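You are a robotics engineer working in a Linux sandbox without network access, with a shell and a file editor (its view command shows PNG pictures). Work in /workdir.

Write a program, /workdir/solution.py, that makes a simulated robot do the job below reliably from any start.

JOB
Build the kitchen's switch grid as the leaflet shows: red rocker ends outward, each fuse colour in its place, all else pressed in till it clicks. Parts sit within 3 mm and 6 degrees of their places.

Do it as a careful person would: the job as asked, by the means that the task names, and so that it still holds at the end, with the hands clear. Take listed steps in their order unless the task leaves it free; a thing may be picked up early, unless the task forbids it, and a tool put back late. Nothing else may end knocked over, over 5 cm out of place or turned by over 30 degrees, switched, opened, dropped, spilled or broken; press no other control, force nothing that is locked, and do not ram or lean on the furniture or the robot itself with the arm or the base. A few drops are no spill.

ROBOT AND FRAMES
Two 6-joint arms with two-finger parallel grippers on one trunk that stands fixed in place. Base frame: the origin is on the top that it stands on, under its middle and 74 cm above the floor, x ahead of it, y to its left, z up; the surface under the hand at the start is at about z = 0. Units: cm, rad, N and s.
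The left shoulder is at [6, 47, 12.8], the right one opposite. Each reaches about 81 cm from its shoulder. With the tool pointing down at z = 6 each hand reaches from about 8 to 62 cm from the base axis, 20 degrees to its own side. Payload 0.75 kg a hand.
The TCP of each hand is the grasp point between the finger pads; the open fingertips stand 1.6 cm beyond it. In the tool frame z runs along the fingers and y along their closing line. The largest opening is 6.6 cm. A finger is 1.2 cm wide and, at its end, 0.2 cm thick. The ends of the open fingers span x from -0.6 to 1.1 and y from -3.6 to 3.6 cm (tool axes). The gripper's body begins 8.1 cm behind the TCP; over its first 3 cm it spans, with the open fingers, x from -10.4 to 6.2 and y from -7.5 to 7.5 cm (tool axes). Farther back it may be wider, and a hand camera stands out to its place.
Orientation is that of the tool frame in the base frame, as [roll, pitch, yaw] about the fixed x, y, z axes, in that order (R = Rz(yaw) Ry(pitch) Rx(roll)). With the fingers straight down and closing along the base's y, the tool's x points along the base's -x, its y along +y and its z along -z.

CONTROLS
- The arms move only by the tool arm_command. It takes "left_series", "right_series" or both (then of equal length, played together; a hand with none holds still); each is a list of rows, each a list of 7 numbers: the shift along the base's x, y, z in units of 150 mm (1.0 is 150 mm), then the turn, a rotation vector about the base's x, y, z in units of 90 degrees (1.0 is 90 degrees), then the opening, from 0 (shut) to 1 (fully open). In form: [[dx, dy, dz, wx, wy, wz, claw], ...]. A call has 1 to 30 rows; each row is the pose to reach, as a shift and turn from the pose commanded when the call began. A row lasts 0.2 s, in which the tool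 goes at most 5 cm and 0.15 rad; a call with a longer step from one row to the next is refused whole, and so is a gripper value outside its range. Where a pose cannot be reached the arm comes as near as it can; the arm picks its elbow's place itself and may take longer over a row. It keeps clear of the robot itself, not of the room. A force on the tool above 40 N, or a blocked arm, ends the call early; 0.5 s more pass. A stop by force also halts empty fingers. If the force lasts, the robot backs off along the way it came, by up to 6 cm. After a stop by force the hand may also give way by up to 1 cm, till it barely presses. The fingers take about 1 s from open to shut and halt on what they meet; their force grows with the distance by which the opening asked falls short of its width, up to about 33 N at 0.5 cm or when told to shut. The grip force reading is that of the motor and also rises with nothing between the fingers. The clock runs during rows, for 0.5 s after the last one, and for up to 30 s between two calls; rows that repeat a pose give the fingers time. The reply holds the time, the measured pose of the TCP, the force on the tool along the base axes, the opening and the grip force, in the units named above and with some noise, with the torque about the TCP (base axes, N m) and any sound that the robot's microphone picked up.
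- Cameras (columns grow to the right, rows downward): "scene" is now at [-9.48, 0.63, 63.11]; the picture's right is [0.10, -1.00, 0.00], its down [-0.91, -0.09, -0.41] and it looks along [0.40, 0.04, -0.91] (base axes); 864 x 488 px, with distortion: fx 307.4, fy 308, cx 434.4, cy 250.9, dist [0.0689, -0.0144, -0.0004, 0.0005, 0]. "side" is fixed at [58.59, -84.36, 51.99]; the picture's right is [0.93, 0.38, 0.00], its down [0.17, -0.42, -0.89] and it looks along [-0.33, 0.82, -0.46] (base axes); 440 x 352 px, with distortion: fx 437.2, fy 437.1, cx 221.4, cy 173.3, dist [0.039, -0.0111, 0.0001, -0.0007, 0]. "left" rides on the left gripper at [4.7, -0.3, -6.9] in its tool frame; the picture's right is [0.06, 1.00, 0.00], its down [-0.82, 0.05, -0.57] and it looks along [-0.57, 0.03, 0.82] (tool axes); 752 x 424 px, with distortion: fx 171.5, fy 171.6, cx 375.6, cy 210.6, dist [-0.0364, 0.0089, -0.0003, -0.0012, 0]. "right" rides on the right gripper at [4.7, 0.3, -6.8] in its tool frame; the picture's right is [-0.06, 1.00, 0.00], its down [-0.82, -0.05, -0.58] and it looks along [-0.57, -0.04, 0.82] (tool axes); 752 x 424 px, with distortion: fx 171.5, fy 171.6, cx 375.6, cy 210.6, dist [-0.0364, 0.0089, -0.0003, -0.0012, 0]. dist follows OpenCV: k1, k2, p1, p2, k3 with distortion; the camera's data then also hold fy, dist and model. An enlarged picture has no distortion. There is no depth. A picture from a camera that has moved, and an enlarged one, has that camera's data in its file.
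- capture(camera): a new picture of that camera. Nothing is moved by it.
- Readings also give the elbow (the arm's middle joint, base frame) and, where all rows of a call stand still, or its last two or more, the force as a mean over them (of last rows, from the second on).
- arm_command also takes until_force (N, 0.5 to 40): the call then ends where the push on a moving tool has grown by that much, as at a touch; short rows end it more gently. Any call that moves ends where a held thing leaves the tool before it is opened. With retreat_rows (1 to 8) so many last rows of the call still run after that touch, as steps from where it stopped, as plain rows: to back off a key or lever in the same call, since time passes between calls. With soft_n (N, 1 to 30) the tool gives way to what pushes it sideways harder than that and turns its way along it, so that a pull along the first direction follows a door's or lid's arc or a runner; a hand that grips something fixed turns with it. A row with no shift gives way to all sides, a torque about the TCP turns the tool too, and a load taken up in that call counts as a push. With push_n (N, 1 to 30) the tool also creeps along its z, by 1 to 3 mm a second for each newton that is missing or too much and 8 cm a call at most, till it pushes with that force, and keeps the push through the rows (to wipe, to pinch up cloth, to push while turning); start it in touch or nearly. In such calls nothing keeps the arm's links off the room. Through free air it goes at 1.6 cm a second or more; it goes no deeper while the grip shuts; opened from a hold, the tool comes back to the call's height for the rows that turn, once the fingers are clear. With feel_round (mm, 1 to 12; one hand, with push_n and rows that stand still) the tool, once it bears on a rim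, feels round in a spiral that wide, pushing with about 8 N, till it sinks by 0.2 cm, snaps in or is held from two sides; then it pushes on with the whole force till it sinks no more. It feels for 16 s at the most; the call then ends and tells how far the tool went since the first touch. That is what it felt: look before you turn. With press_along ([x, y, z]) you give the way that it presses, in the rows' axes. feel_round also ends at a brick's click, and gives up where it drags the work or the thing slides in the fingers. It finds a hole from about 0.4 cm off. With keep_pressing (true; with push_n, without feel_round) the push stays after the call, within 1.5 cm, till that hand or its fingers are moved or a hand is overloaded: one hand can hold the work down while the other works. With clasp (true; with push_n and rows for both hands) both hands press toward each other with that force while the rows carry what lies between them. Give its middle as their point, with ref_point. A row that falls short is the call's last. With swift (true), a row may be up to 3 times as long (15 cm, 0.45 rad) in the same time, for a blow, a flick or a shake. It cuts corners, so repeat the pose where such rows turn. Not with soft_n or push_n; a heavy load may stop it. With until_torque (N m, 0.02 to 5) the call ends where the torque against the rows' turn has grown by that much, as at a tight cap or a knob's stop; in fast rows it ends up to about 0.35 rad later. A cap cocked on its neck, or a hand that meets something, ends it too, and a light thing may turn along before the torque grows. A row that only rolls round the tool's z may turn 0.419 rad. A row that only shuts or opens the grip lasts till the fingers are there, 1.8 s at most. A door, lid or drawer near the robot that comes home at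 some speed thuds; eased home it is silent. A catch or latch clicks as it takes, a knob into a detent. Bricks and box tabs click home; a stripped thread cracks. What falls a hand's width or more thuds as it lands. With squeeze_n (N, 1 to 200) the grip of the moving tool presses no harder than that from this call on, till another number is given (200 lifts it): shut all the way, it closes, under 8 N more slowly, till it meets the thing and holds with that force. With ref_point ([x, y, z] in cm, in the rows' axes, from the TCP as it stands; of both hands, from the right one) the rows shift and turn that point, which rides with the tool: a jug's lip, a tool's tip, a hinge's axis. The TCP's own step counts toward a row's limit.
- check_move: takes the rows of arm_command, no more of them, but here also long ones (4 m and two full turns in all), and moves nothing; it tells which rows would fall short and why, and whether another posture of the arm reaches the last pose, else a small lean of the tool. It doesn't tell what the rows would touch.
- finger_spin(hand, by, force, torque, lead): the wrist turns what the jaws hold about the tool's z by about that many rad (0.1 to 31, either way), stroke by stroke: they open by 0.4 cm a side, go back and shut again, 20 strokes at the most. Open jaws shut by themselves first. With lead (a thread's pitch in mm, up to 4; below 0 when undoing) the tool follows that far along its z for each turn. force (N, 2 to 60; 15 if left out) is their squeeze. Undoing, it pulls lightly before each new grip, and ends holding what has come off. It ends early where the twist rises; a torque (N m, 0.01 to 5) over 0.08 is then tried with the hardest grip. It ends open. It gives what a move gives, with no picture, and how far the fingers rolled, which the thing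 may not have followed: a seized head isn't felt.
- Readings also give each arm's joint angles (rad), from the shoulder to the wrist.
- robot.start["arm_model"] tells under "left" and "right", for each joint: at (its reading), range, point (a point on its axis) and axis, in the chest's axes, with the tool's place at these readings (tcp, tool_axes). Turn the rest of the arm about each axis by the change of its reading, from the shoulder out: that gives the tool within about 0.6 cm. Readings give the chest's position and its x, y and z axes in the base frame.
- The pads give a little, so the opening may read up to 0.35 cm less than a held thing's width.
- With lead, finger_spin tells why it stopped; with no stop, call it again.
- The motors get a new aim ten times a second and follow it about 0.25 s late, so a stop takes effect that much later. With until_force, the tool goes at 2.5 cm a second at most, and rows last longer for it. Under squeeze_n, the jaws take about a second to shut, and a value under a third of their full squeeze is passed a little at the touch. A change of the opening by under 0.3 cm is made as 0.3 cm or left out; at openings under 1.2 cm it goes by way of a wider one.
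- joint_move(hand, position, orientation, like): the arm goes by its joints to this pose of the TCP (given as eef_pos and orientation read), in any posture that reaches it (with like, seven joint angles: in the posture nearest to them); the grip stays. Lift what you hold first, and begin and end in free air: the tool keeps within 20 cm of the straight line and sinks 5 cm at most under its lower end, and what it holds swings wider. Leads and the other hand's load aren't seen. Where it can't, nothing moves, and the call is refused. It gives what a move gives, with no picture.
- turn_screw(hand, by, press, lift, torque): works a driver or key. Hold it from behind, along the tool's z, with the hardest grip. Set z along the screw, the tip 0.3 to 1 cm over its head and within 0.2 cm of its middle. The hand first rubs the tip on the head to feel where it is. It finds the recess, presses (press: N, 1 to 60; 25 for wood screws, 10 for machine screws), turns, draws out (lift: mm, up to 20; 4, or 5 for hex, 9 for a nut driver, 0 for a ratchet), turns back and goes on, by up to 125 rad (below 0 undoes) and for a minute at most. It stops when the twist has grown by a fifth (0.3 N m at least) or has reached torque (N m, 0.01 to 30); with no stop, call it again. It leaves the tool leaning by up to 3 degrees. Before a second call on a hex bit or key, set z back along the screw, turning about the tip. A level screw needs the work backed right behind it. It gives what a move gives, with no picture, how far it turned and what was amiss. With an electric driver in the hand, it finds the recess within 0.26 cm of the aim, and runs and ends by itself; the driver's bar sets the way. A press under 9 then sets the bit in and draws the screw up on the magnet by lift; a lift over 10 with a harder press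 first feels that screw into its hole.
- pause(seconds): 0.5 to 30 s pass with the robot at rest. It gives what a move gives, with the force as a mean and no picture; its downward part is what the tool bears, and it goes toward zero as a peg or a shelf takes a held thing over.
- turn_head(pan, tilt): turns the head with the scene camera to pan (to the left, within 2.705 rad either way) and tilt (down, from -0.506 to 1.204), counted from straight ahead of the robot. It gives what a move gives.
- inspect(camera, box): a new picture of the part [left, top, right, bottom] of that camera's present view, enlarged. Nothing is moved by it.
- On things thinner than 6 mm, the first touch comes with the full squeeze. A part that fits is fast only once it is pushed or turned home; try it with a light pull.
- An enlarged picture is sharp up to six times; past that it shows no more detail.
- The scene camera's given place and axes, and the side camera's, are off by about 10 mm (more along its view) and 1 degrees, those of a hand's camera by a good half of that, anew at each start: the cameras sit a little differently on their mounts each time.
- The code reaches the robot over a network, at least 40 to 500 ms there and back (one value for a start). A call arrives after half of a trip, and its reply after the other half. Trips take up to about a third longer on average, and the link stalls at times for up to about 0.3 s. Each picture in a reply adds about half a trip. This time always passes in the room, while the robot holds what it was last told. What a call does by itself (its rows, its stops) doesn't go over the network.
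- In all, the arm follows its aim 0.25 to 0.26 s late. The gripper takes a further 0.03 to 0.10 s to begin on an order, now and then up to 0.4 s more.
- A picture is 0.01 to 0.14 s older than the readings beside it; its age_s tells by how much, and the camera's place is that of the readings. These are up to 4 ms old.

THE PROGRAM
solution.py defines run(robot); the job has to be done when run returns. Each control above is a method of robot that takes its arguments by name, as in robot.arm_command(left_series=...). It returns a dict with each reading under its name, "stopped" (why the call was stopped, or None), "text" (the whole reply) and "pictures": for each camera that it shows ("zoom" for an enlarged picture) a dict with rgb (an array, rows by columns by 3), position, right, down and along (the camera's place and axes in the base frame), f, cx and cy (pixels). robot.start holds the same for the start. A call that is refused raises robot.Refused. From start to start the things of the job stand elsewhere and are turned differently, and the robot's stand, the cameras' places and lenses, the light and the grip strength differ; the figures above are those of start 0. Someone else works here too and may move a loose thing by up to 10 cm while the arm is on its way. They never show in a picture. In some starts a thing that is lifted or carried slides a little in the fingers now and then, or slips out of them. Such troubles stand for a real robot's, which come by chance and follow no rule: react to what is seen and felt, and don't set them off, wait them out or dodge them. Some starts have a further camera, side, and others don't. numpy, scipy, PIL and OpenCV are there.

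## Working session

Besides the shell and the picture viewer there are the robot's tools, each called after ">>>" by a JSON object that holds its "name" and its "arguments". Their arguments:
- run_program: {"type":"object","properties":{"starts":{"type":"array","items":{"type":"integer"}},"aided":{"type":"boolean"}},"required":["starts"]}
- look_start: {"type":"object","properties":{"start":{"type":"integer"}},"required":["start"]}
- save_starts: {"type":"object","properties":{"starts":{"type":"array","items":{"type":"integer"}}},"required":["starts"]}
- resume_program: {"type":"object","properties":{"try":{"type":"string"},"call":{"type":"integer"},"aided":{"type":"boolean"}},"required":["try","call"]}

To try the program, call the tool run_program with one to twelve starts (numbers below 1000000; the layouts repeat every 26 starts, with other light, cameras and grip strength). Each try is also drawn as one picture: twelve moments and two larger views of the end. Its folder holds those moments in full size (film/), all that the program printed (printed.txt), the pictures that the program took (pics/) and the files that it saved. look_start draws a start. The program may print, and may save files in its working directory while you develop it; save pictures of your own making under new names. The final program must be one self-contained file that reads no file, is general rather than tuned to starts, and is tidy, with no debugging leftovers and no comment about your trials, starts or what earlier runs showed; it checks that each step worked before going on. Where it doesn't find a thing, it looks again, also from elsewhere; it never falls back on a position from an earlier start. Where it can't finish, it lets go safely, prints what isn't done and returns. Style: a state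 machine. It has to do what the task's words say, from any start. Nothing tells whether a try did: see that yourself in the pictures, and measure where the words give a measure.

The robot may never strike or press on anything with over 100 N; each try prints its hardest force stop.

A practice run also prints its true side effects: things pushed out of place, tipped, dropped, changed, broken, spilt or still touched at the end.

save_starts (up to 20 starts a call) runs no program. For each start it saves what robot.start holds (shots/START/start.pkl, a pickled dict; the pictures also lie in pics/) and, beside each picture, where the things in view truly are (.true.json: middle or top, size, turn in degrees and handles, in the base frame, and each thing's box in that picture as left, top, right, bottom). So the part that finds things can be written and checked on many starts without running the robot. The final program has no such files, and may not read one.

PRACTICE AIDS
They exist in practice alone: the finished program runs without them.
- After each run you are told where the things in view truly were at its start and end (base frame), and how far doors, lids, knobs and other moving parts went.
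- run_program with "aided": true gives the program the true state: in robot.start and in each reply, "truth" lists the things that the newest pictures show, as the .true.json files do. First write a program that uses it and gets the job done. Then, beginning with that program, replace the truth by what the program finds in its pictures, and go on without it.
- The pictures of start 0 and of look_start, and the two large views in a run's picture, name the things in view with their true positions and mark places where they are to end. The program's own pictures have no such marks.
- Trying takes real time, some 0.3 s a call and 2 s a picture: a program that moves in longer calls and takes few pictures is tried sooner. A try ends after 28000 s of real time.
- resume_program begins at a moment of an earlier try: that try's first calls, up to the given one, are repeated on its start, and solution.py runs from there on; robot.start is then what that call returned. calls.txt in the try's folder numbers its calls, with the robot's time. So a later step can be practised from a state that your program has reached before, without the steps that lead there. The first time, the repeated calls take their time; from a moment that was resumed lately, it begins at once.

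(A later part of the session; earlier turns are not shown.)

```bash
cd /workdir; cat src/a_geometry.py src/b_things.py
```

```text
import functools
import itertools

import cv2
import numpy as np
from scipy.spatial.transform import Rotation

# ---------------------------------------------------------------- poses (4 x 4, cm)

EX, EY, EZ = np.eye(3)


def unit(v):
    return v / np.maximum(np.linalg.norm(v, axis=-1, keepdims=True), 1e-12)


def rot(vector):
    return cv2.Rodrigues(np.asarray(vector, float))[0]


def rotvec(R):
    return Rotation.from_matrix(R).as_rotvec()


def pose(position=(0, 0, 0), R=None):
    T = np.eye(4)
    T[:3, 3] = position
    if R is not None:
        T[:3, :3] = R
    return T


def turn(axis, angle):
    return pose(R=rot(axis * angle))


def inv(T):
    return pose(-T[:3, :3].T @ T[:3, 3], T[:3, :3].T)


def apply(T, points):
    return np.asarray(points) @ T[:3, :3].T + T[:3, 3]


def shifted(T, shift):
    return pose(T[:3, 3] + shift, T[:3, :3])


def nudged(T, step):
    """T shifted by step[:3] and turned about its own origin by step[3:]."""
    return pose(T[:3, 3] + step[:3], rot(step[3:]) @ T[:3, :3])


def offset(A, B):
    """The step that nudges B to A."""
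    return np.r_[A[:3, 3] - B[:3, 3], rotvec(A[:3, :3] @ B[:3, :3].T)]


def gap(A, B):
    """Distance and angle between two poses."""
    step = offset(A, B)
    return np.linalg.norm(step[:3]), np.linalg.norm(step[3:])


def heading(T):
    return np.arctan2(T[1, 0] - T[0, 1], T[0, 0] + T[1, 1])


def lean(T):
    return np.arccos(np.clip(T[2, 2], -1, 1))


def level(x, y, z, yaw=0.0):
    return pose((x, y, z), rot(EZ * yaw))


# ---------------------------------------------------------------- shapes

class Solid:
    """A convex body between two counter-clockwise rings of corners."""

    def __init__(self, low, high, colour):
        n = len(low)
        self.colour = colour
        self.corners = np.vstack([low, high]).astype(float)
        self.faces = [[i, (i + 1) % n, n + (i + 1) % n, n + i] for i in range(n)]
        self.faces += [list(range(n))[::-1], list(range(n, 2 * n))]
        rings = [self.corners[face] for face in self.faces]
        self.normals = unit(np.array([np.cross(r, np.roll(r, -1, 0)).sum(0) for r in rings]))
        self.offsets = (self.corners @ self.normals.T).max(0)
        self.edges = []
        for i in range(n):
            j = (i + 1) % n
            self.edges += [(i, j, i, n), (n + i, n + j, i, n + 1), (j, n + j, i, j)]

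    def moved(self, T):
        low, high = np.split(apply(T, self.corners), 2)
        return Solid(low, high, self.colour)


def prism(outline, z0, z1, colour, top=None):
    low, high = np.array(outline, float), np.array(outline if top is None else top, float)
    return Solid(np.c_[low, np.full(len(low), z0)], np.c_[high, np.full(len(high), z1)], colour)


def rectangle(x0, x1, y0, y1):
    return [(x0, y0), (x1, y0), (x1, y1), (x0, y1)]


def centred(width, length, x=0.0, y=0.0):
    return rectangle(x - width / 2, x + width / 2, y - length / 2, y + length / 2)


def circle(diameter, x=0.0, y=0.0, n=24):
    angles = np.arange(n) * 2 * np.pi / n
    return np.c_[x + diameter / 2 * np.cos(angles), y + diameter / 2 * np.sin(angles)]


def pierced(width, y0, y1, holes, z0, z1, colour):
    """Bars that make up a slab with rows of equal windows: holes is [(xs, y, width, length)]."""
    outlines, start = [], y0
    for xs, y, wide, long in holes:
        outlines.append(rectangle(-width / 2, width / 2, start, y - long / 2))
        sides = [-width / 2] + [x + s * wide / 2 for x in xs for s in (-1, 1)] + [width / 2]
        outlines += [rectangle(a, b, y - long / 2, y + long / 2) for a, b in zip(sides[::2], sides[1::2])]
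        start = y + long / 2
    outlines.append(rectangle(-width / 2, width / 2, start, y1))
    return [prism(outline, z0, z1, colour) for outline in outlines]


class Shape:
    """A union of convex solids, with sample points along its edges."""

    def __init__(self, solids, spacing=0.25):
        self.solids, self.spacing = solids, spacing
        self.corners = np.vstack([s.corners for s in solids])
        self.normals = np.vstack([s.normals for s in solids]).astype(np.float32)
        self.offsets = np.concatenate([s.offsets for s in solids]).astype(np.float32)
        self.first_face = np.cumsum([0] + [len(s.faces) for s in solids])[:-1]
        self.colours = np.array([s.colour for s in solids])
        self.solid_of = np.repeat(np.arange(len(solids)), [len(s.faces) for s in solids])
        self.low, self.high = self.corners.min(0), self.corners.max(0)
        self.middle = (self.low + self.high) / 2
        self.radius = np.linalg.norm(self.corners - self.middle, axis=1).max()

    def depths(self, points):
        """For each solid and point: about the distance between them, negative inside."""
        return np.maximum.reduceat(self.normals @ points.T.astype(np.float32) - self.offsets[:, None], self.first_face)

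    def cast(self, eye, rays):
        """Where rays from the eye meet the shape: the length (inf for a miss) and the face."""
        room = (self.offsets - self.normals @ eye.astype(np.float32))[:, None]
        rate = self.normals @ rays.T.astype(np.float32) + np.float32(1e-12)
        cross = room / rate
        enter = np.where(rate < 0, cross, -np.inf)
        first = np.maximum.reduceat(enter, self.first_face)
        last = np.minimum.reduceat(np.where(rate < 0, np.inf, cross), self.first_face)
        first[(first > last) | (first < 0)] = np.inf
        return first.min(0), np.where(self.solid_of[:, None] == first.argmin(0), enter, -np.inf).argmax(0)

    def edges(self):
        """Points, directions and both face normals; seams within one colour are left out."""
        rows = []
        for solid in self.solids:
            for a, b, f, g in solid.edges:
                line = solid.corners[b] - solid.corners[a]
                count = int(np.linalg.norm(line) / self.spacing + 0.7)
                points = solid.corners[a] + np.outer((np.arange(count) + 0.5) / max(count, 1), line)
                rest = np.r_[unit(line), solid.normals[f], solid.normals[g], solid.colour]
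                rows.append(np.c_[points, np.tile(rest, (count, 1))])
        table = np.vstack(rows)
        points, along, n1, n2 = (table[:, k:k + 3] for k in (0, 3, 6, 9))
        same = self.colours[:, None] == table[:, 12]
        keep = ~(self.depths(points + 0.01 * unit(n1 + n2)) < 0).any(0)
        for a, b in ((n1, n2), (n2, n1)):
            beyond = 0.02 * unit(a - b * (a * b).sum(1, keepdims=True)) - 0.004 * b
            keep &= ~((self.depths(points + beyond) < 0) & same).any(0)
        return [column[keep] for column in (points, along, n1, n2)]


# ---------------------------------------------------------------- the things of the job (cm)

MAT, WOOD, WHITE, GREY, SILVER, SLATE, BLACK, RED, BROWN, GOLD, HOLE, METAL, FINGER, UNKNOWN = range(14)

COLUMNS = (-4.2, -1.4, 1.4, 4.2)     # x of the four ways in the housing's frame; the key corner is at +x, +y
ROW = 3.1                            # y of the switch row; the fuse row lies opposite
HOLES = (-3.4, 3.4)
FLOOR, FRAME_TOP, RIM = 1.9, 6.3, 6.7
BEZEL_TOP = 1.18                     # over the underside of a module's flange
BOARD_TOP = 1.2


def housing_shape():
    inside = 14.1
    solids = [prism(centred(18, 18), 0, 1.6, WOOD), prism(centred(inside, inside), 1.6, FLOOR, WHITE)]
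    solids += pierced(14.6, -7.3, 7.3, [([0], 0, inside, inside)], 1.6, RIM, WHITE)
    solids += [prism(centred(1.4, 1.4, x, y), FLOOR, 5.5, WHITE) for x in (-6.35, 6.35) for y in (-6.35, 6.35)]
    solids += [prism(circle(1.96, x), FLOOR - 0.01, FLOOR + 0.005, HOLE) for x in HOLES]
    solids.append(prism([(7.05, 5.95), (7.05, 7.05), (5.95, 7.05)], 5.5, 6.3, GOLD))
    return Shape(solids, 0.4)


def frame_shape():
    solids = pierced(13.9, -6.95, 6.95, [(COLUMNS, y, 2.3, 4.1) for y in (-ROW, ROW)], -0.8, 0, SLATE)
    solids[-1] = prism([(-6.95, 5.15), (6.95, 5.15), (6.95, 5.9), (5.9, 6.95), (-6.95, 6.95)], -0.8, 0, SLATE)
    stripe = prism([(6.6, 5.5), (6.75, 5.7), (5.7, 6.75), (5.5, 6.6)], 0, 0.01, GOLD)
    return Shape(solids + [stripe], 0.4)


def plate_shape():
    windows = [(COLUMNS, -ROW, 2.24, 2.7), (COLUMNS, ROW, 2.24, 3.52)]
    return Shape(pierced(14.8, -7.4, 7.4, windows, -0.55, 0, SILVER), 0.4)


def module_solids():
    solids = [prism(centred(1.9, 3.7), -2.4, -2.17, GREY, centred(2.2, 4.0)), prism(centred(2.2, 4.0), -2.17, 0, GREY),
              prism(centred(2.5, 4.6), 0, 0.25, WHITE)]
    for side, y in itertools.product((-1, 1), (-1.01, 1.01)):
        place = pose((1.1 * side, y, -1.725), rot(EY * side * np.pi / 2))
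        solids.append(prism(circle(0.52, n=8), 0, 0.01, GOLD).moved(place))
    return solids


def switch_shape():
    rocker = pose((0, 0, 1.407), rot(EX * 0.126))
    ends = [prism(rectangle(-0.75, 0.75, a, b), -0.4, 0, colour).moved(rocker)
            for a, b, colour in ((-1.135, 0.416, WHITE), (0.416, 1.135, RED))]
    return Shape(module_solids() + [prism(centred(2.1, 3.4), 0.25, BEZEL_TOP, WHITE)] + ends, 0.2)


def holder_shape():
    bezel = pierced(2.1, -1.275, 1.275, [([0], 0, 1.15, 1.7)], 0.25, BEZEL_TOP, WHITE)
    return Shape(module_solids() + bezel + [prism(centred(1.15, 1.7), 0.25, 0.5, HOLE)], 0.2)


def carrier_shape(colour):
    sideways = pose(R=np.array([EY, EZ, EX]).T)
    stem = [bar.moved(sideways) for bar in pierced(1.6, -2.45, 0, [([0], -1.2, 0.8, 2.15)], -0.525, 0.525, colour)]
    return Shape(stem + [prism(centred(0.65, 1.2), -2.7, -2.45, colour, centred(1.05, 1.6)),
                         prism(centred(1.4, 2.0), 0, 0.9, colour), prism(circle(0.5, n=6), -2.2, -0.2, METAL)], 0.15)


def grommet_shape():
    return Shape([prism(circle(1.5), -0.6, -0.35, BLACK, circle(1.9)), prism(circle(1.9), -0.35, 0, BLACK),
                  prism(circle(2.6), 0, 0.8, BLACK), prism(circle(2.6), 0.8, 0.9, BLACK, circle(2.4))], 0.3)


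def switch_board_shape():
    return Shape([prism(centred(23, 28), 0, BOARD_TOP, WOOD)], 0.5)


def fuse_board_shape():
    rack = pierced(20, -12.6, -9.8, [((-8.1, -2.7, 2.7, 8.1), -11.2, 1.16, 1.75)], BOARD_TOP, 2.4, WOOD)
    return Shape([prism(centred(23, 28), 0, BOARD_TOP, WOOD)] + rack, 0.5)


@functools.lru_cache(maxsize=64)
def fingers_shape(opening):
    """Two wedges in the tip frame: the tool's frame, moved to the middle between the finger ends."""
    solids = []
    for side in (-1, 1):
        root, tip = (rectangle(x0, x1, *sorted(side * (opening / 2 + y) for y in ys))
                     for x0, x1, *ys in ((-2.58, 1.57, 0.6, 2.81), (-0.5, 0.5, -0.01, 0.16)))
        solids.append(prism(root, -5.6, 0, FINGER, tip))
    return Shape(solids, 0.1)


FUSES = {'red fuse': RED, 'brown fuse': BROWN, 'black fuse': BLACK}
SHAPES = {'housing': housing_shape(), 'frame': frame_shape(), 'plate': plate_shape(), 'grommet': grommet_shape(),
          'switch board': switch_board_shape(), 'fuse board': fuse_board_shape(), 'switch': switch_shape(),
          'holder': holder_shape(), **{kind: carrier_shape(colour) for kind, colour in FUSES.items()}}
HALF_TURN = turn(EZ, np.pi)


class Thing:
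    """Something on the table: its kind and its pose."""

    def __init__(self, kind, T):
        self.kind, self.T = kind, T

    @property
    def shape(self):
        return SHAPES[self.kind]

    @property
    def middle(self):
        return apply(self.T, self.shape.middle)

    def __iter__(self):
        return iter((self.shape, self.T))
```

```bash
cd /workdir; cat src/c_vision.py src/d_search.py
```

```text
# ---------------------------------------------------------------- pictures

# For each colour, as logarithms: red and blue against green, their spreads, darkest, lightest and usual brightness
# against the mat.
PALETTE = np.array([
    (-0.16, -0.18, 0.045, 0.05, -1.2, 0.3, 0.0),    # MAT
    (0.13, -0.25, 0.055, 0.075, -1.0, 0.45, 0.0),   # WOOD
    (0.0, -0.01, 0.035, 0.05, -0.15, 1.0, 0.45),    # WHITE
    (-0.02, 0.04, 0.045, 0.06, -0.85, 0.2, -0.1),   # GREY
    (0.0, 0.0, 0.035, 0.05, -0.5, 0.6, 0.25),       # SILVER
    (-0.01, 0.03, 0.05, 0.08, -2.0, -0.45, -0.7),   # SLATE
    (0.0, 0.0, 0.07, 0.09, -3.0, -0.7, -1.1),       # BLACK
    (1.15, -0.1, 0.3, 0.15, -2.0, -0.3, -0.8),      # RED
    (0.42, -0.35, 0.11, 0.14, -1.5, -0.1, -0.5),    # BROWN
    (0.25, -0.85, 0.13, 0.3, -0.9, 0.4, 0.0),       # GOLD
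    (0.05, -0.08, 0.15, 0.2, -3.0, -0.2, -1.0),     # HOLE
    (0.03, -0.03, 0.12, 0.12, -1.0, 0.7, 0.0),      # METAL
    (0.0, 0.0, 0.05, 0.06, -3.0, -0.3, -0.9),       # FINGER
    (0.0, 0.0, 9.0, 9.0, -9.0, 9.0, 0.0),           # UNKNOWN
], np.float32)
NEUTRAL_OVER_MAT = np.array([0.165, 0.0, 0.19])


def colour_cast(rgb):
    """The factors that make white neutral, found from the green mat; None where too little of it shows."""
    logs = np.log(cv2.GaussianBlur(rgb, (0, 0), 1.5)[::2, ::2].reshape(-1, 3) + 4.0)
    tones = logs - logs[:, 1:2]
    mat = (tones[:, 0] + tones[:, 2] < -0.25) & (tones[:, 0] < 0.04) & (logs[:, 1] > 3.9) & (logs[:, 1] < 5.2)
    return np.exp(-np.median(tones[mat], 0) - NEUTRAL_OVER_MAT) if mat.mean() > 0.02 else None


def likeness(tones, colour):
    """How well tones (brightness, red, blue in the last axis) go with a colour or an array of colours: 0 to 1."""
    red, blue, red_spread, blue_spread, darkest, lightest, _ = np.moveaxis(PALETTE[colour], -1, 0)
    light = tones[..., 0]
    outside = np.maximum(np.maximum(darkest - light, light - lightest), 0) / np.float32(0.15)
    miss = ((tones[..., 1] - red) / red_spread) ** 2 + ((tones[..., 2] - blue) / blue_spread) ** 2 + outside ** 2
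    return 1 / (1 + (miss / 4) ** 2)


class View:
    """An undistorted picture, its colours set against the mat's, and the pose of its camera."""

    def __init__(self, picture, T, cast):
        self.T, self.f, self.centre = T, picture['f'], np.array([picture['cx'], picture['cy']])
        self.rgb = picture['rgb']
        self.size = np.array(self.rgb.shape[1::-1])
        smooth = cv2.GaussianBlur(self.rgb.astype(np.float32), (0, 0), 0.8)
        balanced = smooth * cast.astype(np.float32)
        burnt = np.clip((smooth.max(2, keepdims=True) - 235) / 15, 0, 1) * (smooth.min(2, keepdims=True) > 205)
        balanced += burnt * (balanced[..., 1:2] - balanced)
        sample = self.tones(balanced[::6, ::6] / 130).reshape(-1, 3) * (0, 1, 1)
        ground = np.maximum(likeness(sample, MAT), likeness(sample, WOOD)) > 0.7
        green = balanced[::6, ::6, 1].ravel()
        brightness = np.percentile(green[ground], 65) if ground.mean() > 0.05 else 130.0
        self.image = balanced / np.float32(np.clip(brightness, 70, 200))

    @staticmethod
    def tones(colours):
        logs = np.log(colours + np.float32(0.05))
        green = logs[..., 1]
        return np.stack([green - np.float32(0.05), logs[..., 0] - green, logs[..., 2] - green], -1)

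    def pixels(self, points):
        seen = apply(inv(self.T), points)
        return self.f * seen[..., :2] / np.maximum(seen[..., 2:], 0.5) + self.centre

    def rays(self, pixels):
        flat = (np.asarray(pixels) - self.centre) / self.f
        return unit(np.concatenate([flat, np.ones_like(flat[..., :1])], -1) @ self.T[:3, :3].T)

    def shows(self, pixels, margin=3):
        return ((pixels > margin) & (pixels < self.size - 1 - margin)).all(-1)

    def colours(self, pixels):
        """The colours at a two-dimensional array of pixels."""
        return cv2.remap(self.image, pixels.astype(np.float32), None, cv2.INTER_LINEAR, borderMode=cv2.BORDER_REPLICATE)


def trace(placed, eye, rays):
    """What rays meet among (shape, pose) pairs: length, colour, face normal and the pair's index (-1 for none)."""
    length, colour = np.full(len(rays), np.inf), np.full(len(rays), UNKNOWN)
    normal, index = np.tile(EZ, (len(rays), 1)), np.full(len(rays), -1)
    for k, (shape, T) in enumerate(placed):
        towards = apply(T, shape.middle) - eye
        near = np.flatnonzero(towards @ towards - np.maximum(rays @ towards, 0) ** 2 < shape.radius ** 2)
        if len(near):
            reach, face = shape.cast(apply(inv(T), eye), rays[near] @ T[:3, :3])
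            first = reach < length[near]
            near, face = near[first], face[first]
            length[near], colour[near] = reach[first], shape.colours[shape.solid_of[face]]
            normal[near], index[near] = shape.normals[face] @ T[:3, :3].T, k
    return length, colour, normal, index


class Outline:
    """The edges of some shapes that a view should show, with the colours to be expected on both sides."""

    def __init__(self, view, placed, others=(), most=900):
        eye = view.T[:3, 3]
        rows = []
        for shape, T in placed:
            points, along, n1, n2 = shape.edges
            sight = apply(inv(T), eye) - points
            front1, front2 = (sight * n1).sum(1) > 0, (sight * n2).sum(1) > 0
            keep = (front1 != front2) | (front1 & ((n1 * n2).sum(1) < 0.85))
            rows.append(np.c_[apply(T, points[keep]), along[keep] @ T[:3, :3].T])
        rows = np.vstack(rows)
        rows = rows[view.shows(view.pixels(rows[:, :3]), 5) & ((rows[:, :3] - eye) @ view.T[:3, 2] > 1)]
        if len(rows) > most:
            rows = rows[np.linspace(0, len(rows) - 1, most).astype(int)]
        points, along = rows[:, :3], rows[:, 3:]
        pixels, across = self.project(view, points, along)
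        rays = view.rays(np.vstack([pixels - 1.8 * across, pixels, pixels + 1.8 * across]))
        length, colour, normal, _ = (np.array(np.split(a, 3)) for a in trace([*placed, *others], eye, rays))
        distance = np.linalg.norm(points - eye, axis=1)
        light = PALETTE[colour, 6] + 0.35 * (normal[..., 2] - 1)
        light += np.where((colour == UNKNOWN) & (colour[::-1] == GREY), np.nan, 0)
        bent = (normal[0] * normal[2]).sum(1) < 0.85
        distinct = (colour[0] != colour[2]) | bent | (np.abs(np.minimum(length[0], 1e4) - np.minimum(length[2], 1e4)) > 0.5)
        keep = (length[1] > distance - 0.12) & (length.min(0) > distance - 1.0) & distinct
        self.points, self.along, self.sides = points[keep], along[keep], colour[::2, keep]
        self.step = np.nan_to_num(light[2] - light[0])[keep]

    @staticmethod
    def project(view, points, along):
        pixels = view.pixels(points)
        tangent = unit(view.pixels(points + 0.01 * along) - pixels)
        return pixels, tangent[:, ::-1] * (-1, 1)

    def search(self, view, motion, reach):
        """For each edge point after the motion: the best pixel within reach across the edge, and its worth."""
        pixels, across = self.project(view, apply(motion, self.points), self.along @ motion[:3, :3].T)
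        steps = np.arange(-reach - 2, reach + 3)
        line = pixels[:, None] + steps[:, None] * across[:, None]
        aside = across[:, None, ::-1] * (-1.2, 1.2)
        colours = (view.colours(line) + view.colours(line + aside) + view.colours(line - aside)) / 3
        tones = view.tones(colours)
        before, after = tones[:, :-4], tones[:, 4:]
        left, right = self.sides[0][:, None], self.sides[1][:, None]
        fitting = (0.12 + 0.88 * likeness(before, left)) * (0.12 + 0.88 * likeness(after, right))
        fitting *= 1 - 0.6 * np.where(left == UNKNOWN, likeness(before, right), (right == UNKNOWN) * likeness(after, left))
        fitting *= np.where((after[..., 0] - before[..., 0]) * self.step[:, None] * (np.abs(self.step[:, None]) > 0.2) < 0, 0.25, 1)
        slope = np.linalg.norm(colours[:, 2:] - colours[:, :-2], axis=2)
        peak = (slope[:, 1:-1] >= slope[:, :-2]) & (slope[:, 1:-1] > slope[:, 2:])
        contrast = slope[:, 1:-1] / (colours[:, 2:-2, 1] + 0.3)
        worth = peak * fitting * contrast ** 2 / (contrast ** 2 + 0.06 ** 2)
        best = (worth * np.exp(-(steps[2:-2] / (1.3 * reach)) ** 2)).argmax(1)
        rows = np.arange(len(best))
        a, b, c = (slope[rows, best + k] for k in range(3))
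        shift = steps[2:-2][best] + np.clip(0.5 * (a - c) / np.minimum(a - 2 * b + c, -1e-6), -1, 1)
        return pixels + shift[:, None] * across, across, worth[rows, best]


class Fit:
    """Shapes moved as one body till their edges lie on those of a view.

    T is the body's pose, information its weight as a nudge, and support the share of edges that were found.
    spread is what is known beforehand: six standard deviations or a 6 x 6 information matrix."""

    def __init__(self, view, placed, T, others=(), reaches=(10, 6, 3, 2), spread=(2, 2, 2, 0.3, 0.3, 0.3), most=900):
        prior = np.diag(1 / np.square(spread)) if np.ndim(spread) == 1 else spread
        self.T, self.information, self.support, self.count = T, np.zeros((6, 6)), 0.0, 0
        eye, (right, down, ahead) = view.T[:3, 3], view.T[:3, :3].T
        for stage, reach in enumerate(reaches):
            if stage % 2 == 0:
                drawn = self.T
                outline = Outline(view, [(shape, drawn @ inv(T) @ own) for shape, own in placed], others, most)
                if len(outline.points) < 8:
                    self.support = 0.0
                    return
            found, across, worth = outline.search(view, self.T @ inv(drawn), reach)
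            sideways = across @ np.array([right, down])
            planes = sideways - ((found - view.centre) / view.f * across).sum(1)[:, None] * ahead
            for tolerance in np.maximum(reach / np.array([1.2, 2.0, 3.0]), 0.7):
                points = apply(self.T @ inv(drawn), outline.points)
                gradient = planes * (view.f / np.maximum((points - eye) @ ahead, 0.5))[:, None]
                miss = -(gradient * (points - eye)).sum(1)
                J = np.c_[gradient, np.cross(points - self.T[:3, 3], gradient)]
                weight = worth / (1 + (miss / tolerance) ** 2) ** 2 / max(1.0, tolerance) ** 2 / 4
                self.information = J.T @ (J * weight[:, None])
                pull = J.T @ (weight * miss) + prior @ offset(T, self.T)
                self.T = nudged(self.T, np.linalg.solve(self.information + prior, pull))
        self.count = len(worth)
        self.support = float((worth * np.exp(-0.5 * miss ** 2)).mean())


# ---------------------------------------------------------------- finding things in pictures

def square_grid(count, step):
    """Points (x, y) of a grid about the origin, as an array of rows and columns."""
    line = (np.arange(count) - (count - 1) / 2) * step
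    return np.stack(np.meshgrid(line, line), -1)


def sight_axes(rays):
    """For each ray a rotation whose z runs along it."""
    side = unit(np.cross(rays, np.where(np.abs(rays[..., :1]) < 0.9, EX, EY)))
    return np.stack([side, np.cross(rays, side), rays], -1)


class Cover:
    """How a thing's colours agree with the pixels that it would cover, apart from what the others hide."""

    def __init__(self, view, thing, others=(), count=40):
        eye = view.T[:3, 3]
        step = 2 * thing.shape.radius / count
        points = thing.middle + square_grid(count, step).reshape(-1, 2) @ sight_axes(unit(thing.middle - eye))[:, :2].T
        pixels = view.pixels(points)
        _, colour, _, index = trace([thing, *others], eye, unit(points - eye))
        own = (index == 0) & view.shows(pixels)
        self.colour, self.area = colour[own], own.sum() * step ** 2
        tones = view.tones(view.colours(pixels[None])[0, own])
        self.match = likeness(tones, self.colour)
        ground = np.maximum(likeness(tones, MAT), likeness(tones, WOOD))
        self.gain = float((1.4 * self.match - 0.4 - 0.8 * ground).sum() * step ** 2)

    def share(self, colour):
        return float(self.match[self.colour == colour].sum() / ((self.colour == colour).sum() + 1))


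def find_level_thing(view, kind, height, yaws, middle, span):
    """The places within span of the middle where a large, level thing goes best with the view's colours."""
    shape, eye, step = SHAPES[kind], view.T[:3, 3], 0.5
    top = height + shape.high[2]
    count = int(2 * shape.radius / step) + 8
    around = square_grid(count + int(2 * span / step), step)
    pixels = view.pixels(np.dstack([around + middle, np.full(around.shape[:2], top)]))
    tones, shown = view.tones(view.colours(pixels)), view.shows(pixels)
    main = WOOD if 'board' in kind else shape.colours[1]
    if main == WOOD:
        evidence = likeness(tones, WOOD) - likeness(tones, MAT)
    else:
        evidence = np.maximum(likeness(tones, main), likeness(tones, GREY) * (main == WHITE)) * 2 - 1
    evidence = (evidence * shown).astype(np.float32)
    rays = unit(np.c_[square_grid(count, step).reshape(-1, 2) + middle, np.full(count ** 2, top)] - eye)
    found = []
    for yaw in yaws:
        inside = (trace([(shape, level(*middle, height, yaw))], eye, rays)[1] == main).reshape(count, count)
        near = cv2.dilate(inside.astype(np.uint8), np.ones((7, 7)))
        scores = cv2.matchTemplate(evidence, (2.0 * inside - near).astype(np.float32), cv2.TM_CCORR)
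        _, score, _, corner = cv2.minMaxLoc(scores)
        found.append((score / near.sum(), level(*(middle + np.array(corner) * step - span), height, yaw)))
    return [T for _, T in sorted(found, key=lambda entry: -entry[0])]


class Templates:
    """Small pictures of a part from all sides, for a first guess at its pose."""

    SIDE = 22

    def __init__(self, shape, colours):
        self.shape, self.step = shape, (2 * shape.radius + 0.3) / self.SIDE
        count = 3 * self.SIDE
        grid = square_grid(count, self.step / 3).reshape(-1, 2)
        heights = 1 - (np.arange(180) + 0.5) / 90
        angles = np.arange(180) * np.pi * (3 - 5 ** 0.5)
        sights = np.c_[np.sqrt(1 - heights ** 2)[:, None] * np.c_[np.cos(angles), np.sin(angles)], heights]
        pictures, turns = [], []
        for axes in sight_axes(sights[sights[:, 0] > 0]):
            eye = shape.middle - 35 * axes[:, 2]
            colour = trace([(shape, np.eye(4))], eye, unit(35 * axes[:, 2] + grid @ axes[:, :2].T))[1].reshape(count, count)
            layers = np.dstack([colour == c for c in colours] + [colour != UNKNOWN]).astype(np.float32)
            for angle in np.arange(0, 360, 15):
                spin = cv2.getRotationMatrix2D(((count - 1) / 2, (count - 1) / 2), float(-angle), 1)
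                pictures.append(cv2.resize(cv2.warpAffine(layers, spin, (count, count)), (self.SIDE, self.SIDE),
                                           interpolation=cv2.INTER_AREA).ravel())
                turns.append(rot(EZ * np.radians(angle)) @ axes.T)
        self.pictures, self.turns = np.array(pictures), np.array(turns)

    def guesses(self, view, layers, points, most, each):
        """For the best few of the points: the likeliest poses of a part whose middle lies there."""
        axes = sight_axes(unit(points - view.T[:3, 3]))
        grid = square_grid(self.SIDE, self.step).reshape(-1, 2)
        pixels = view.pixels(points[:, None] + grid @ axes[:, :, :2].transpose(0, 2, 1)).astype(np.float32)
        patches = cv2.remap(layers, pixels, None, cv2.INTER_LINEAR).reshape(len(points), -1)
        scores = patches @ self.pictures.T * self.step ** 2
        groups = []
        while len(groups) < most and scores.max() > 0.08 * self.shape.radius ** 2:
            apart = np.linalg.norm(points - points[scores.max(1).argmax()], axis=1)
            near = np.flatnonzero(apart < 0.3 * self.shape.radius)
            best, where, poses = scores[near].max(0), near[scores[near].argmax(0)], []
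            for _ in range(each):
                k = best.argmax()
                R = axes[where[k]] @ self.turns[k]
                poses.append(pose(points[where[k]] - R @ self.shape.middle, R))
                for alike in (self.turns[k], self.turns[k] * (-1, -1, 1)):
                    best[(self.turns * alike).sum((1, 2)) > 1 + 2 * np.cos(0.5)] = -np.inf
            groups.append(poses)
            scores[apart < 0.65 * self.shape.radius] = -np.inf
        return groups


FAMILIES = {'module': ('holder', (WHITE, GREY)), 'grommet': ('grommet', (BLACK,)),
            **{kind: (kind, (colour, METAL)) for kind, colour in FUSES.items()}}


def family_of(kind):
    return 'module' if kind in ('switch', 'holder') else kind


@functools.lru_cache(maxsize=None)
def templates(family):
    kind, colours = FAMILIES['red fuse' if family in FUSES else family]
    return templates('red fuse') if family in FUSES and family != 'red fuse' else Templates(SHAPES[kind], colours)


class Sighting(Thing):
    """A small part fitted to a view, with a score for how much of the picture it explains."""

    def __init__(self, view, kind, T, others, reach=0.5, spread=(1, 1, 1, 0.3, 0.3, 0.3)):
        shape = SHAPES[kind]
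        scale = view.f / np.linalg.norm(apply(T, shape.middle) - view.T[:3, 3])
        first = int(np.clip(reach * scale, 3, 22))
        self.fit = Fit(view, [(shape, T)], T, others, (first, (first + 2) // 2, (first + 8) // 4, 2), spread, 260)
        super().__init__(kind, self.fit.T)
        self.cover = Cover(view, self, others)
        self.score = self.cover.gain + 0.8 * self.cover.area * self.fit.support
        self.quality = self.score / max(self.cover.area, 0.6 * shape.radius ** 2)


def module_variants(view, sighting, others):
    """A module as a holder and as a switch either way round; only its top tells them apart."""
    variants = [Sighting(view, kind, T, others, 0.25) for kind, T in
                (('holder', sighting.T), ('switch', sighting.T), ('switch', sighting.T @ HALF_TURN))]
    for variant in variants:
        variant.score += 2 * variant.cover.share(RED) + variant.cover.share(HOLE)
    return variants


def find_parts(view, families, points, others, most=5, each=4):
    """Sightings of small parts whose middles lie at about some of the points (a grid, or several at other heights)."""
    eye = view.T[:3, 3]
    scale = view.f / np.median(np.linalg.norm(points - eye, axis=1))
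    pixels = view.pixels(points)
    points, pixels = points[view.shows(pixels)], pixels[view.shows(pixels)].astype(int)
    if not len(points):
        return []
    tones = view.tones(view.image)
    ground = np.maximum(likeness(tones, MAT), likeness(tones, WOOD))
    free = np.ones(ground.shape, np.float32)
    for shape, T in others:
        for solid in shape.solids:
            if solid.colour != WOOD:
                cv2.fillConvexPoly(free, cv2.convexHull(view.pixels(apply(T, solid.corners)).astype(np.int32)), 0)
    free = cv2.erode(free, np.ones((3, 3)))
    sightings = []
    for family in families:
        kind, colours = FAMILIES[family]
        layers = np.dstack([1.4 * likeness(tones, colour) for colour in colours] + [-0.4 - 0.8 * ground]) * free[..., None]
        width = int(scale * (2.2 if family == 'module' else 1.3))
        filled = layers[..., :-1].max(2) if family == 'module' else layers[..., 0]
        likely = cv2.blur(filled * (1 - ground), (width, width))[pixels[:, 1], pixels[:, 0]]
        chosen = np.argsort(-likely)[:min(700, (likely > (0.6 if family == 'module' else 0.4)).sum())]
        if not len(chosen):
            continue
        layers = cv2.GaussianBlur(layers, (0, 0), 0.35 * scale * templates(family).step)
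        for poses in templates(family).guesses(view, layers, points[chosen], most, each):
            best = max((Sighting(view, kind, T, others) for T in poses), key=lambda s: s.score)
            if family == 'module':
                best = max(module_variants(view, best, others), key=lambda s: s.score)
            sightings.append(best)
    return sightings
```

```bash
cd /workdir; cat src/e_chain.py src/f_arm.py src/g_world.py
```

```text
# ---------------------------------------------------------------- kinematics

def spin(axis, angles):
    """Rotations about the x, y or z axis (0, 1, 2) for an array of angles."""
    R = np.zeros(np.shape(angles) + (3, 3))
    a, b = (axis + 1) % 3, (axis + 2) % 3
    R[..., axis, axis] = 1
    R[..., a, a] = R[..., b, b] = np.cos(angles)
    R[..., b, a] = np.sin(angles)
    R[..., a, b] = -R[..., b, a]
    return R


def poses(positions, R):
    T = np.zeros(np.broadcast_shapes(np.shape(positions)[:-1], R.shape[:-2]) + (4, 4))
    T[..., :3, :3], T[..., :3, 3], T[..., 3, 3] = R, positions, 1
    return T


class Chain:
    """One arm's six joints: waist, shoulder, elbow, forearm roll, wrist and tool roll."""

    AXES = (2, 1, 1, 0, 1, 0)
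    TOOL = np.array([-EZ, EY, EX]).T

    def __init__(self, model, chest):
        real = [k for k, axis in enumerate(model['axis']) if np.any(axis)]
        at, limits, points, axes = (np.array(model[key])[real] for key in ('at', 'range', 'point', 'axis'))
        self.shoulder = points[1] + chest
        self.upper, self.fore, self.hand = np.linalg.norm(np.diff([*points[[1, 2, 4]], model['tcp']], axis=0), axis=1)
        q = self.angles(pose(model['tcp'] + chest, np.array(model['tool_axes']).T))
        signs = np.sign((self.joints(q)[0] * axes).sum(1))
        self.limits = np.sort(q[:, None] + signs[:, None] * (limits - at[:, None]), axis=1)

    def joints(self, q):
        """Each joint's axis and a point on it, and the tool's pose."""
        R, point, axes, points = np.eye(3), self.shoulder, [], []
        for angle, axis, length in zip(q, self.AXES, (0, self.upper, self.fore, 0, self.hand, 0)):
            R = R @ spin(axis, angle)
            axes.append(R[:, axis])
            points.append(point)
            point = point + length * R[:, 0]
        return np.array(axes), np.array(points), pose(point, R @ self.TOOL)

    def tool(self, q):
        return self.joints(q)[2]

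    def jacobian(self, q, point):
        """How each joint nudges a frame that rides with the tool at this point."""
        axes, points, _ = self.joints(q)
        return np.vstack([np.cross(axes, point - points).T, axes.T])

    def levers(self, q):
        """How far each joint lifts the hand's weight, in units of 30 cm per rad."""
        return self.jacobian(q, apply(self.tool(q), (-2, 0, -12)))[2] / 30

    def angles(self, T):
        """The joint angles for tool poses; the elbow is straight where they are out of reach."""
        x, y, z = np.moveaxis(T[..., :3, 3] - self.hand * T[..., :3, 2] - self.shoulder, -1, 0)
        waist, far = np.arctan2(y, x), np.sqrt(x * x + y * y + z * z)
        elbow = np.arccos(np.clip((far ** 2 - self.upper ** 2 - self.fore ** 2) / (2 * self.upper * self.fore), -1, 1))
        shoulder = -np.arctan2(z, np.hypot(x, y)) - np.arctan2(self.fore * np.sin(elbow), self.upper + self.fore * np.cos(elbow))
        M = spin(1, -shoulder - elbow) @ spin(2, -waist) @ T[..., :3, :3] @ self.TOOL.T
        return np.stack([waist, shoulder, elbow, np.arctan2(M[..., 1, 0], -M[..., 2, 0]),
                         np.arccos(np.clip(M[..., 0, 0], -1, 1)), np.arctan2(M[..., 0, 1], M[..., 0, 2])], -1)


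# ---------------------------------------------------------------- one arm with its camera

class Trouble(Exception):
    """A step did not work out."""


def camera_pose(picture):
    axes = np.array([picture['right'], picture['down'], picture['along']]).T
    return pose(picture['position'], Rotation.from_matrix(axes).as_matrix())


def enlarge(robot, camera, direction, f):
    """An enlarged picture of about this focal length, centred on a direction in the camera's axes."""
    whole = robot.start['pictures'][camera]
    size = np.array(whole['rgb'].shape[1::-1])
    half = size / 2 * min(whole['f'] / f, 1)
    middle = np.clip(whole['f'] * direction[:2] / max(direction[2], 0.1) + (whole['cx'], whole['cy']), half, size - half)
    return robot.inspect(camera=camera, box=[int(v) for v in (*(middle - half), *(middle + half))])['pictures']['zoom']


class Calibration:
    """A Kalman filter from joint readings to the true pose of the finger tips.

    It holds the joints' offsets, their yield under the hand's weight, their play, and nudges of base and tip."""

    TIP = pose((0.35, 0, 1.6))
    SPREAD = np.array([[0.02, 0.015, 0.015, 0.04, 0.04, 0.04], [1e-4, 0.006, 0.006, 0.012, 0.012, 1e-4],
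                       [0.002, 0.002, 0.002, 0.004, 0.004, 0.004], [1.5, 1.5, 0.2, 0.003, 0.003, 0.003],
                       [0.25, 0.1, 0.15, 0.012, 0.012, 0.012]])
    NOISE = np.array([0.02, 0.02, 0.02, 0.0015, 0.0015, 0.0015])

    def __init__(self, chain):
        self.chain = chain
        self.values = np.zeros((5, 6))
        self.covariance = np.diag(self.SPREAD.ravel() ** 2)

    def offsets(self, q):
        return self.values[0] + self.values[1] * self.chain.levers(q) + self.values[2]

    def tip(self, q):
        return nudged(np.eye(4), self.values[3]) @ self.chain.tool(q + self.offsets(q)) @ nudged(self.TIP, self.values[4])

    def rough_angles(self, tips):
        tools = inv(nudged(np.eye(4), self.values[3])) @ tips @ inv(nudged(self.TIP, self.values[4]))
        return self.chain.angles(tools) - self.values[0]

    def angles(self, tip):
        q = self.rough_angles(tip)
        return q + self.values[0] - self.offsets(q)

    def travelled(self, angle):
        """What was learnt about the play fades as the joints turn."""
        kept = np.ones((5, 6))
        kept[2] = np.exp(-0.05 - angle / 0.6)
        self.values *= kept
        kept = kept.ravel()
        self.covariance = self.covariance * np.outer(kept, kept) + np.diag((1 - kept ** 2) * self.SPREAD.ravel() ** 2)

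    def slopes(self, q, point):
        tip = self.tip(q)
        J = self.chain.jacobian(q + self.offsets(q), point - self.values[3, :3])
        base, hand = (np.block([[R, np.cross(R.T, point - origin).T], [np.zeros((3, 3)), R]])
                      for R, origin in ((np.eye(3), self.values[3, :3]), (tip[:3, :3], tip[:3, 3])))
        return np.hstack([J, J * self.chain.levers(q), J, base, hand])

    def doubt(self, q, point):
        H = self.slopes(q, point)
        return H @ self.covariance @ H.T

    def learn(self, q, mount, seen, information):
        """Takes in where a picture shows the camera to be."""
        information = information - information @ np.linalg.solve(information + np.diag(self.NOISE ** -2), information)
        start = self.values.copy()
        for _ in range(2):
            H = self.slopes(q, seen[:3, 3])
            gain = self.covariance @ H.T @ np.linalg.solve(information @ H @ self.covariance @ H.T + np.eye(6), information)
            miss = offset(seen, self.tip(q) @ mount) + H @ (self.values - start).ravel()
            self.values = start + (gain @ miss).reshape(5, 6)
        self.covariance = self.covariance - gain @ H @ self.covariance
        self.covariance = (self.covariance + self.covariance.T) / 2


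class Arm:
    """Moves the finger tips to poses in the world, allowing for the sag, friction and softness of the joints."""

    SAG = np.array([0, -0.007, -0.002, 0, -0.002, 0])
    SAG_BY_LEVER = np.array([0, 0.007, 0.0045, 0.016, 0.026, 0])
    FRICTION = np.array([0.005, 0.0088, 0.0078, 0.0026, 0.002, 0.0045])
    STIFFNESS = np.array([2500, 9000, 11000, 2500, 3000, 800])     # N cm per rad
    FULL_OPENING = 6.68
    FAST, CALM, SLOW = (8.0, 0.28), (3.0, 0.09), (0.8, 0.04)       # cm and rad a row

    def __init__(self, robot, hand):
        self.robot, self.hand, self.side = robot, hand, 1 if hand == 'left' else -1
        self.chain = Chain(robot.start['arm_model'][hand], np.array(robot.start['chest position']))
        self.calibration = Calibration(self.chain)
        self.read(robot.start)
        self.lens = inv(self.chain.tool(self.q)) @ camera_pose(robot.start['pictures'][hand])
        self.mount = inv(Calibration.TIP) @ self.lens
        self.cast = colour_cast(robot.start['pictures'][hand]['rgb'])
        self.claw, self.held, self.clicked = 1.0, None, False
        self.forget_aim()

    @property
    def tip(self):
        return self.calibration.tip(self.q)

    def read(self, reply):
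        R = Rotation.from_euler('xyz', reply[self.hand + '_orientation']).as_matrix()
        self.q = self.chain.angles(pose(reply[self.hand + '_eef_pos'], R))
        self.width, self.force = reply[self.hand + '_grip_width'], np.array(reply[self.hand + '_ft_force'])

    def sag(self, q):
        return self.SAG + self.SAG_BY_LEVER * self.chain.levers(q)

    def yielding(self, q, force):
        return self.chain.jacobian(q, apply(self.chain.tool(q), Calibration.TIP[:3, 3]))[:3].T @ force / self.STIFFNESS

    def forget_aim(self):
        """The commanded pose is not reported, so it is estimated: here anew, and after each free move better."""
        self.aim = self.q + self.sag(self.q) + self.yielding(self.q, -self.force)
        self.aim_variance = np.full(6, 0.02 ** 2)

    def observe_aim(self, before):
        step = self.q - before
        lag = self.aim - self.q - self.sag(self.q)
        moved = np.abs(step) > 0.004
        miss = lag - np.where(moved, self.FRICTION * np.sign(step), np.clip(lag, -1.4 * self.FRICTION, 1.4 * self.FRICTION))
        self.aim_variance += (0.002 * min(np.abs(step).max(), 1.5)) ** 2 + 1e-7
        gain = np.where(moved | (miss != 0), self.aim_variance / (self.aim_variance + 0.003 ** 2), 0)
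        self.aim = self.aim - gain * miss
        self.aim_variance *= 1 - gain

    def can_reach(self, tips, margin=0.0):
        """Which tip poses keep the joints off their limits, the elbow bent and the wrist out of line."""
        q = self.calibration.rough_angles(tips)
        inside = (q > self.chain.limits[:, 0] + 0.08 + margin) & (q < self.chain.limits[:, 1] - 0.08 - margin)
        return inside.all(-1) & (q[..., 2] > 0.25 + 2 * margin) & (q[..., 4] > 0.25 + margin)

    def stretch(self, a, b, pace):
        """Tool poses, one a row, from one set of joint angles to another; the tool keeps to a straight line."""
        start, end = self.chain.tool(a), self.chain.tool(b)
        for count in itertools.count(max(1, int(np.linalg.norm(end[:3, 3] - start[:3, 3]) / pace[0]))):
            shares = np.arange(count + 1) / count
            shares = shares * shares * (3 - 2 * shares) if pace == self.FAST else shares
            way = [pose(start[:3, 3] + s * (end[:3, 3] - start[:3, 3]), self.chain.tool(a + s * (b - a))[:3, :3]) for s in shares]
            if (np.array([gap(u, v) for u, v in zip(way, way[1:])]) < 1.45 * np.array(pace)).all():
                return way[1:]

    def move(self, *steps, pace=CALM, force=None, touching=False, hold=0):
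        """Goes through steps, each a pose of the tips or an opening in cm; force is the push meant at the poses."""
        rows, aim, q, before = [], self.aim, self.q, self.q
        for step in steps:
            if np.ndim(step):
                goal = self.calibration.angles(step)
                target = goal + self.sag(goal) + self.FRICTION * np.tanh((goal - q) / 0.003)
                target += 0 if force is None else self.yielding(goal, force)
                rows += [(T, self.claw) for T in self.stretch(aim, target, pace)]
                aim, q = target, goal
            else:
                self.claw = min(step / self.FULL_OPENING, 1.0)
                rows.append((self.chain.tool(aim), self.claw))
        rows += rows[-1:] * (hold + (pace == self.FAST))
        try:
            self.play(rows, pace == self.FAST)
        finally:
            self.calibration.travelled(np.abs(self.q - before).max())
        if force is None and not touching:
            self.observe_aim(before)

    def play(self, rows, swift):
        while rows:
            start = self.chain.tool(self.aim)
            steps = [offset(T, start) for T, _ in rows[:30]]
            count = next((k for k, step in enumerate(steps) if np.linalg.norm(step[3:]) > 3.05), len(steps))
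            count = next((k for k in range(1, count) if np.linalg.norm(steps[k][3:] - steps[k - 1][3:]) > 1), count)
            series = [[*(step[:3] / 15).tolist(), *(step[3:] / (np.pi / 2)).tolist(), float(claw)]
                      for step, (_, claw) in zip(steps[:count], rows)]
            reply = self.robot.arm_command(**{self.hand + '_series': series}, swift=swift)
            self.read(reply)
            self.clicked |= 'click' in reply['text']
            self.aim, rows = self.chain.angles(rows[count - 1][0]), rows[count:]
            if reply['stopped']:
                self.forget_aim()
                raise Trouble(f'the {self.hand} arm was stopped: {reply["stopped"]}')

    def look(self, point=(0, 0, 3), zoom=2.0):
        """A view from the hand's camera, centred on a point in the tip frame."""
        picture = enlarge(self.robot, self.hand, apply(inv(self.mount), point), zoom * self.robot.start['pictures'][self.hand]['f'])
        self.q = self.chain.angles(camera_pose(picture) @ inv(self.lens))
        if self.cast is None:
            self.cast = colour_cast(picture['rgb'])
        return View(picture, self.tip @ self.mount, np.ones(3) if self.cast is None else self.cast)

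    def in_view(self):
        """The fingers and what they hold, as (shape, pose) pairs."""
        held = [] if self.held is None else [(self.held.shape, self.tip @ self.held.T)]
        return [(fingers_shape(round(self.width, 2)), self.tip), *held]

    def find_fingers(self):
        """Measures how the camera sits on the hand, from the outline of the open fingers."""
        view = self.look((0, 0, -1), 1.6)
        view.T, shape = self.mount, fingers_shape(round(self.width, 2))
        spread = (1, 1, 1, 0.004, 0.004, 0.004)
        starts = [pose(shift) for shift in itertools.product((-0.9, 0, 0.9), (-1.2, -0.4, 0.4, 1.2), (-0.7, 0.7))]
        fit = max((Fit(view, [(shape, T)], T, (), (18, 10, 6, 3), spread, 150) for T in starts), key=lambda f: f.support)
        fit = Fit(view, [(shape, fit.T)], fit.T, (), (3, 2, 2), spread)
        print('fingers', self.hand, offset(fit.T, np.eye(4)).round(3), round(fit.support, 2))  # dev
        if fit.support > 0.3:
            self.mount = inv(fit.T) @ self.mount
        return fit.support > 0.3


# ---------------------------------------------------------------- what is known about the table

class Relief:
    """The height of everything over the table, on a fine grid."""

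    STEP, CORNER, SIZE = 0.125, np.array([-20.0, -80.0]), (800, 1280)

    def __init__(self, placed):
        self.heights = np.zeros(self.SIZE, np.float32)
        solids = [apply(T, solid.corners) for shape, T in placed for solid in shape.solids]
        for corners in sorted(solids, key=lambda c: c[:, 2].max()):
            cells = ((corners[:, :2] - self.CORNER) / self.STEP * 16).astype(np.int32)[:, ::-1].copy()
            cv2.fillConvexPoly(self.heights, cv2.convexHull(cells), float(corners[:, 2].max()), shift=4)
        self.grown = {0: self.heights}

    def at(self, points, margin=0):
        """The greatest height within a margin of the points, or for a negative margin the least."""
        if margin not in self.grown:
            width = 2 * int(round(abs(margin) / self.STEP)) + 1
            kernel = cv2.getStructuringElement(cv2.MORPH_ELLIPSE if width < 16 else cv2.MORPH_RECT, (width, width))
            self.grown[margin] = (cv2.dilate if margin > 0 else cv2.erode)(self.heights, kernel)
        cells = np.clip(((points[..., :2] - self.CORNER) / self.STEP + 0.5).astype(int), 0, np.array(self.SIZE) - 1)
        return self.grown[margin][cells[..., 0], cells[..., 1]]


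def rested(thing, eye, relief):
    """The thing slid along the line of sight till it touches what is under it."""
    sight = unit(thing.middle - eye)
    shifts = np.arange(-5, 5, 0.05)[:, None] * sight
    points = apply(thing.T, thing.shape.corners) + shifts[:, None]
    touching = (points[..., 2] < relief.at(points, -0.3)).any(1)
    return shifted(thing.T, shifts[touching.argmax() if touching.any() else -1])


class World:
    """The things on the table, in the frame of the levelled scene camera."""

    # Height, middle of the search, and the turns that look different from afar.
    LARGE = {'housing': (0, (30, 0), (0, 90)), 'switch board': (0, (32, 27), (-106, -73)),
             'fuse board': (0, (32, -25), (-106, -73)), 'frame': (2.9, (36, 27), (0, 90)), 'plate': (2.7, (36, -25), (0, 90))}
    TILES = list(itertools.product((17.0, 41.0), (-36.0, 0.0, 36.0)))

    def __init__(self, robot):
        self.robot, self.cast = robot, colour_cast(robot.start['pictures']['scene']['rgb'])
        self.large, self.loose, self.seated, self.fixtures = {}, [], {}, []
        self.camera = None

    @property
    def housing(self):
        return self.large['housing']

    def landmarks(self):
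        return [*self.large.values(), *self.seated.values()]

    def relief(self, without=None):
        return Relief([thing for thing in [*self.landmarks(), *self.loose, *self.fixtures] if thing is not without])

    def scene_view(self, point=None, f=1150):
        direction = EZ if point is None else apply(inv(self.camera), point)
        picture = enlarge(self.robot, 'scene', direction, f)
        if self.camera is None:
            self.camera = camera_pose(picture)
        return View(picture, self.camera, self.cast)

    def find_large(self, view, kind, others=()):
        """The best fit of a large thing near its usual place, turned the way that its key or windows show."""
        height, middle, turns = self.LARGE[kind]
        shape, fits = SHAPES[kind], []
        for guess in find_level_thing(view, kind, height, np.radians(np.arange(*turns, 4)), np.array(middle), 17)[:2]:
            for quarter in range(1 if 'board' in kind else 4):
                T = guess @ turn(EZ, quarter * np.pi / 2)
                spread = (2, 2, 0.3 if self.large else 2, 0.02, 0.02, 0.1)
                fit = Fit(view, [(shape, T)], T, others, (12, 8, 5, 3, 2, 2), spread, 600)
                cover = Cover(view, Thing(kind, fit.T), others, 110)
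                fits.append((fit.support + 0.3 * (cover.share(GOLD) + cover.share(HOLE)), fit))
        return max(fits, key=lambda entry: entry[0])[1]

    def level_camera(self, sightings):
        """Corrects the scene camera so that the large things, given as (thing, fit) pairs, lie level at their heights."""
        pivot = pose((30, 0, 0))
        information, pull = np.diag([1e6, 1e6, 0.3, 3e3, 3e3, 1e6]), np.zeros(6)
        for thing, fit in sightings:
            flat = level(*fit.T[:2, 3], self.LARGE[thing.kind][0], heading(fit.T))
            weight = np.linalg.inv(np.linalg.inv(fit.information + np.eye(6) * 1e-3)[2:5, 2:5] + np.diag([0.04, 0.003, 0.003]) ** 2)
            H = np.block([[np.eye(3), np.cross(np.eye(3), fit.T[:3, 3] - pivot[:3, 3]).T], [np.zeros((3, 3)), np.eye(3)]])[2:5]
            information, pull = information + H.T @ weight @ H, pull + H.T @ weight @ offset(flat, fit.T)[2:5]
        correction = nudged(pivot, np.linalg.solve(information, pull)) @ inv(pivot)
        self.camera = correction @ self.camera
        for thing, fit in sightings:
            thing.T = correction @ fit.T

    def lay_flat(self, view, thing):
        T = level(*thing.T[:2, 3], self.LARGE[thing.kind][0], heading(thing.T))
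        others = [other for other in self.landmarks() if other is not thing]
        fit = Fit(view, [(thing.shape, T)], T, others, (6, 4, 2, 2), (1, 1, 0.002, 1e-4, 1e-4, 0.1))
        thing.T = fit.T
        return fit.support

    def map_table(self):
        """Finds the boards, housing, frame and plate, and levels the scene camera by them."""
        view = self.scene_view(f=640)
        self.large = {}
        for kind in self.LARGE:
            view.T = self.camera
            fit = self.find_large(view, kind, self.landmarks())
            if fit.support < 0.15:
                raise Trouble(f'the {kind} is not to be seen')
            self.large[kind] = Thing(kind, fit.T)
            if kind == 'housing':
                self.level_camera([(self.housing, fit)])
        groups = [('switch board', 'frame'), ('housing',), ('fuse board', 'plate')]
        views = [self.scene_view(self.large[group[0]].middle + (2, 0, 0), 1250) for group in groups]
        pairs = [(view, self.large[kind]) for view, group in zip(views, groups) for kind in group]
        for reaches in ((10, 6, 3, 2), (3, 2)):
            sightings = []
            for view, thing in pairs:
                view.T = self.camera
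                others = [other for other in self.landmarks() if other is not thing]
                sightings.append((thing, Fit(view, [thing], thing.T, others, reaches, (1, 1, 1, 0.02, 0.02, 0.05))))
            self.level_camera(sightings)
        for view, thing in pairs:
            view.T = self.camera
            support = self.lay_flat(view, thing)
            print(thing.kind, thing.T[:3, 3].round(2), np.degrees(heading(thing.T)).round(1), round(support, 2))  # dev

    def parts_in(self, view, middle, half, families):
        """Sightings of small parts within a rectangle of the table, each set down on what is under it."""
        axes = [np.arange(m - h, m + h, 0.33) for m, h in zip(middle, half)]
        points = np.stack(np.meshgrid(*axes, [0.0]), -1).reshape(-1, 3)
        relief = Relief(self.landmarks())
        points[:, 2] = np.minimum(relief.at(points), BOARD_TOP) + 1.3
        points = points[Relief(self.fixtures).at(points) < 1]
        sightings = find_parts(view, families, points, [*self.landmarks(), *self.fixtures])
        for sighting in sightings:
            sighting.T = rested(sighting, view.T[:3, 3], relief)
        return sightings


def distinct(sightings, least):
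    """The good sightings, without those that lie where a better one does."""
    kept = []
    for sighting in sorted(sightings, key=lambda s: -s.score):
        room = [(sighting.shape.radius + other.shape.radius) * 0.42 - np.linalg.norm((sighting.middle - other.middle)[:2]) for other in kept]
        if sighting.quality > least and max(room, default=-1) < 0:
            kept.append(sighting)
    return kept
```

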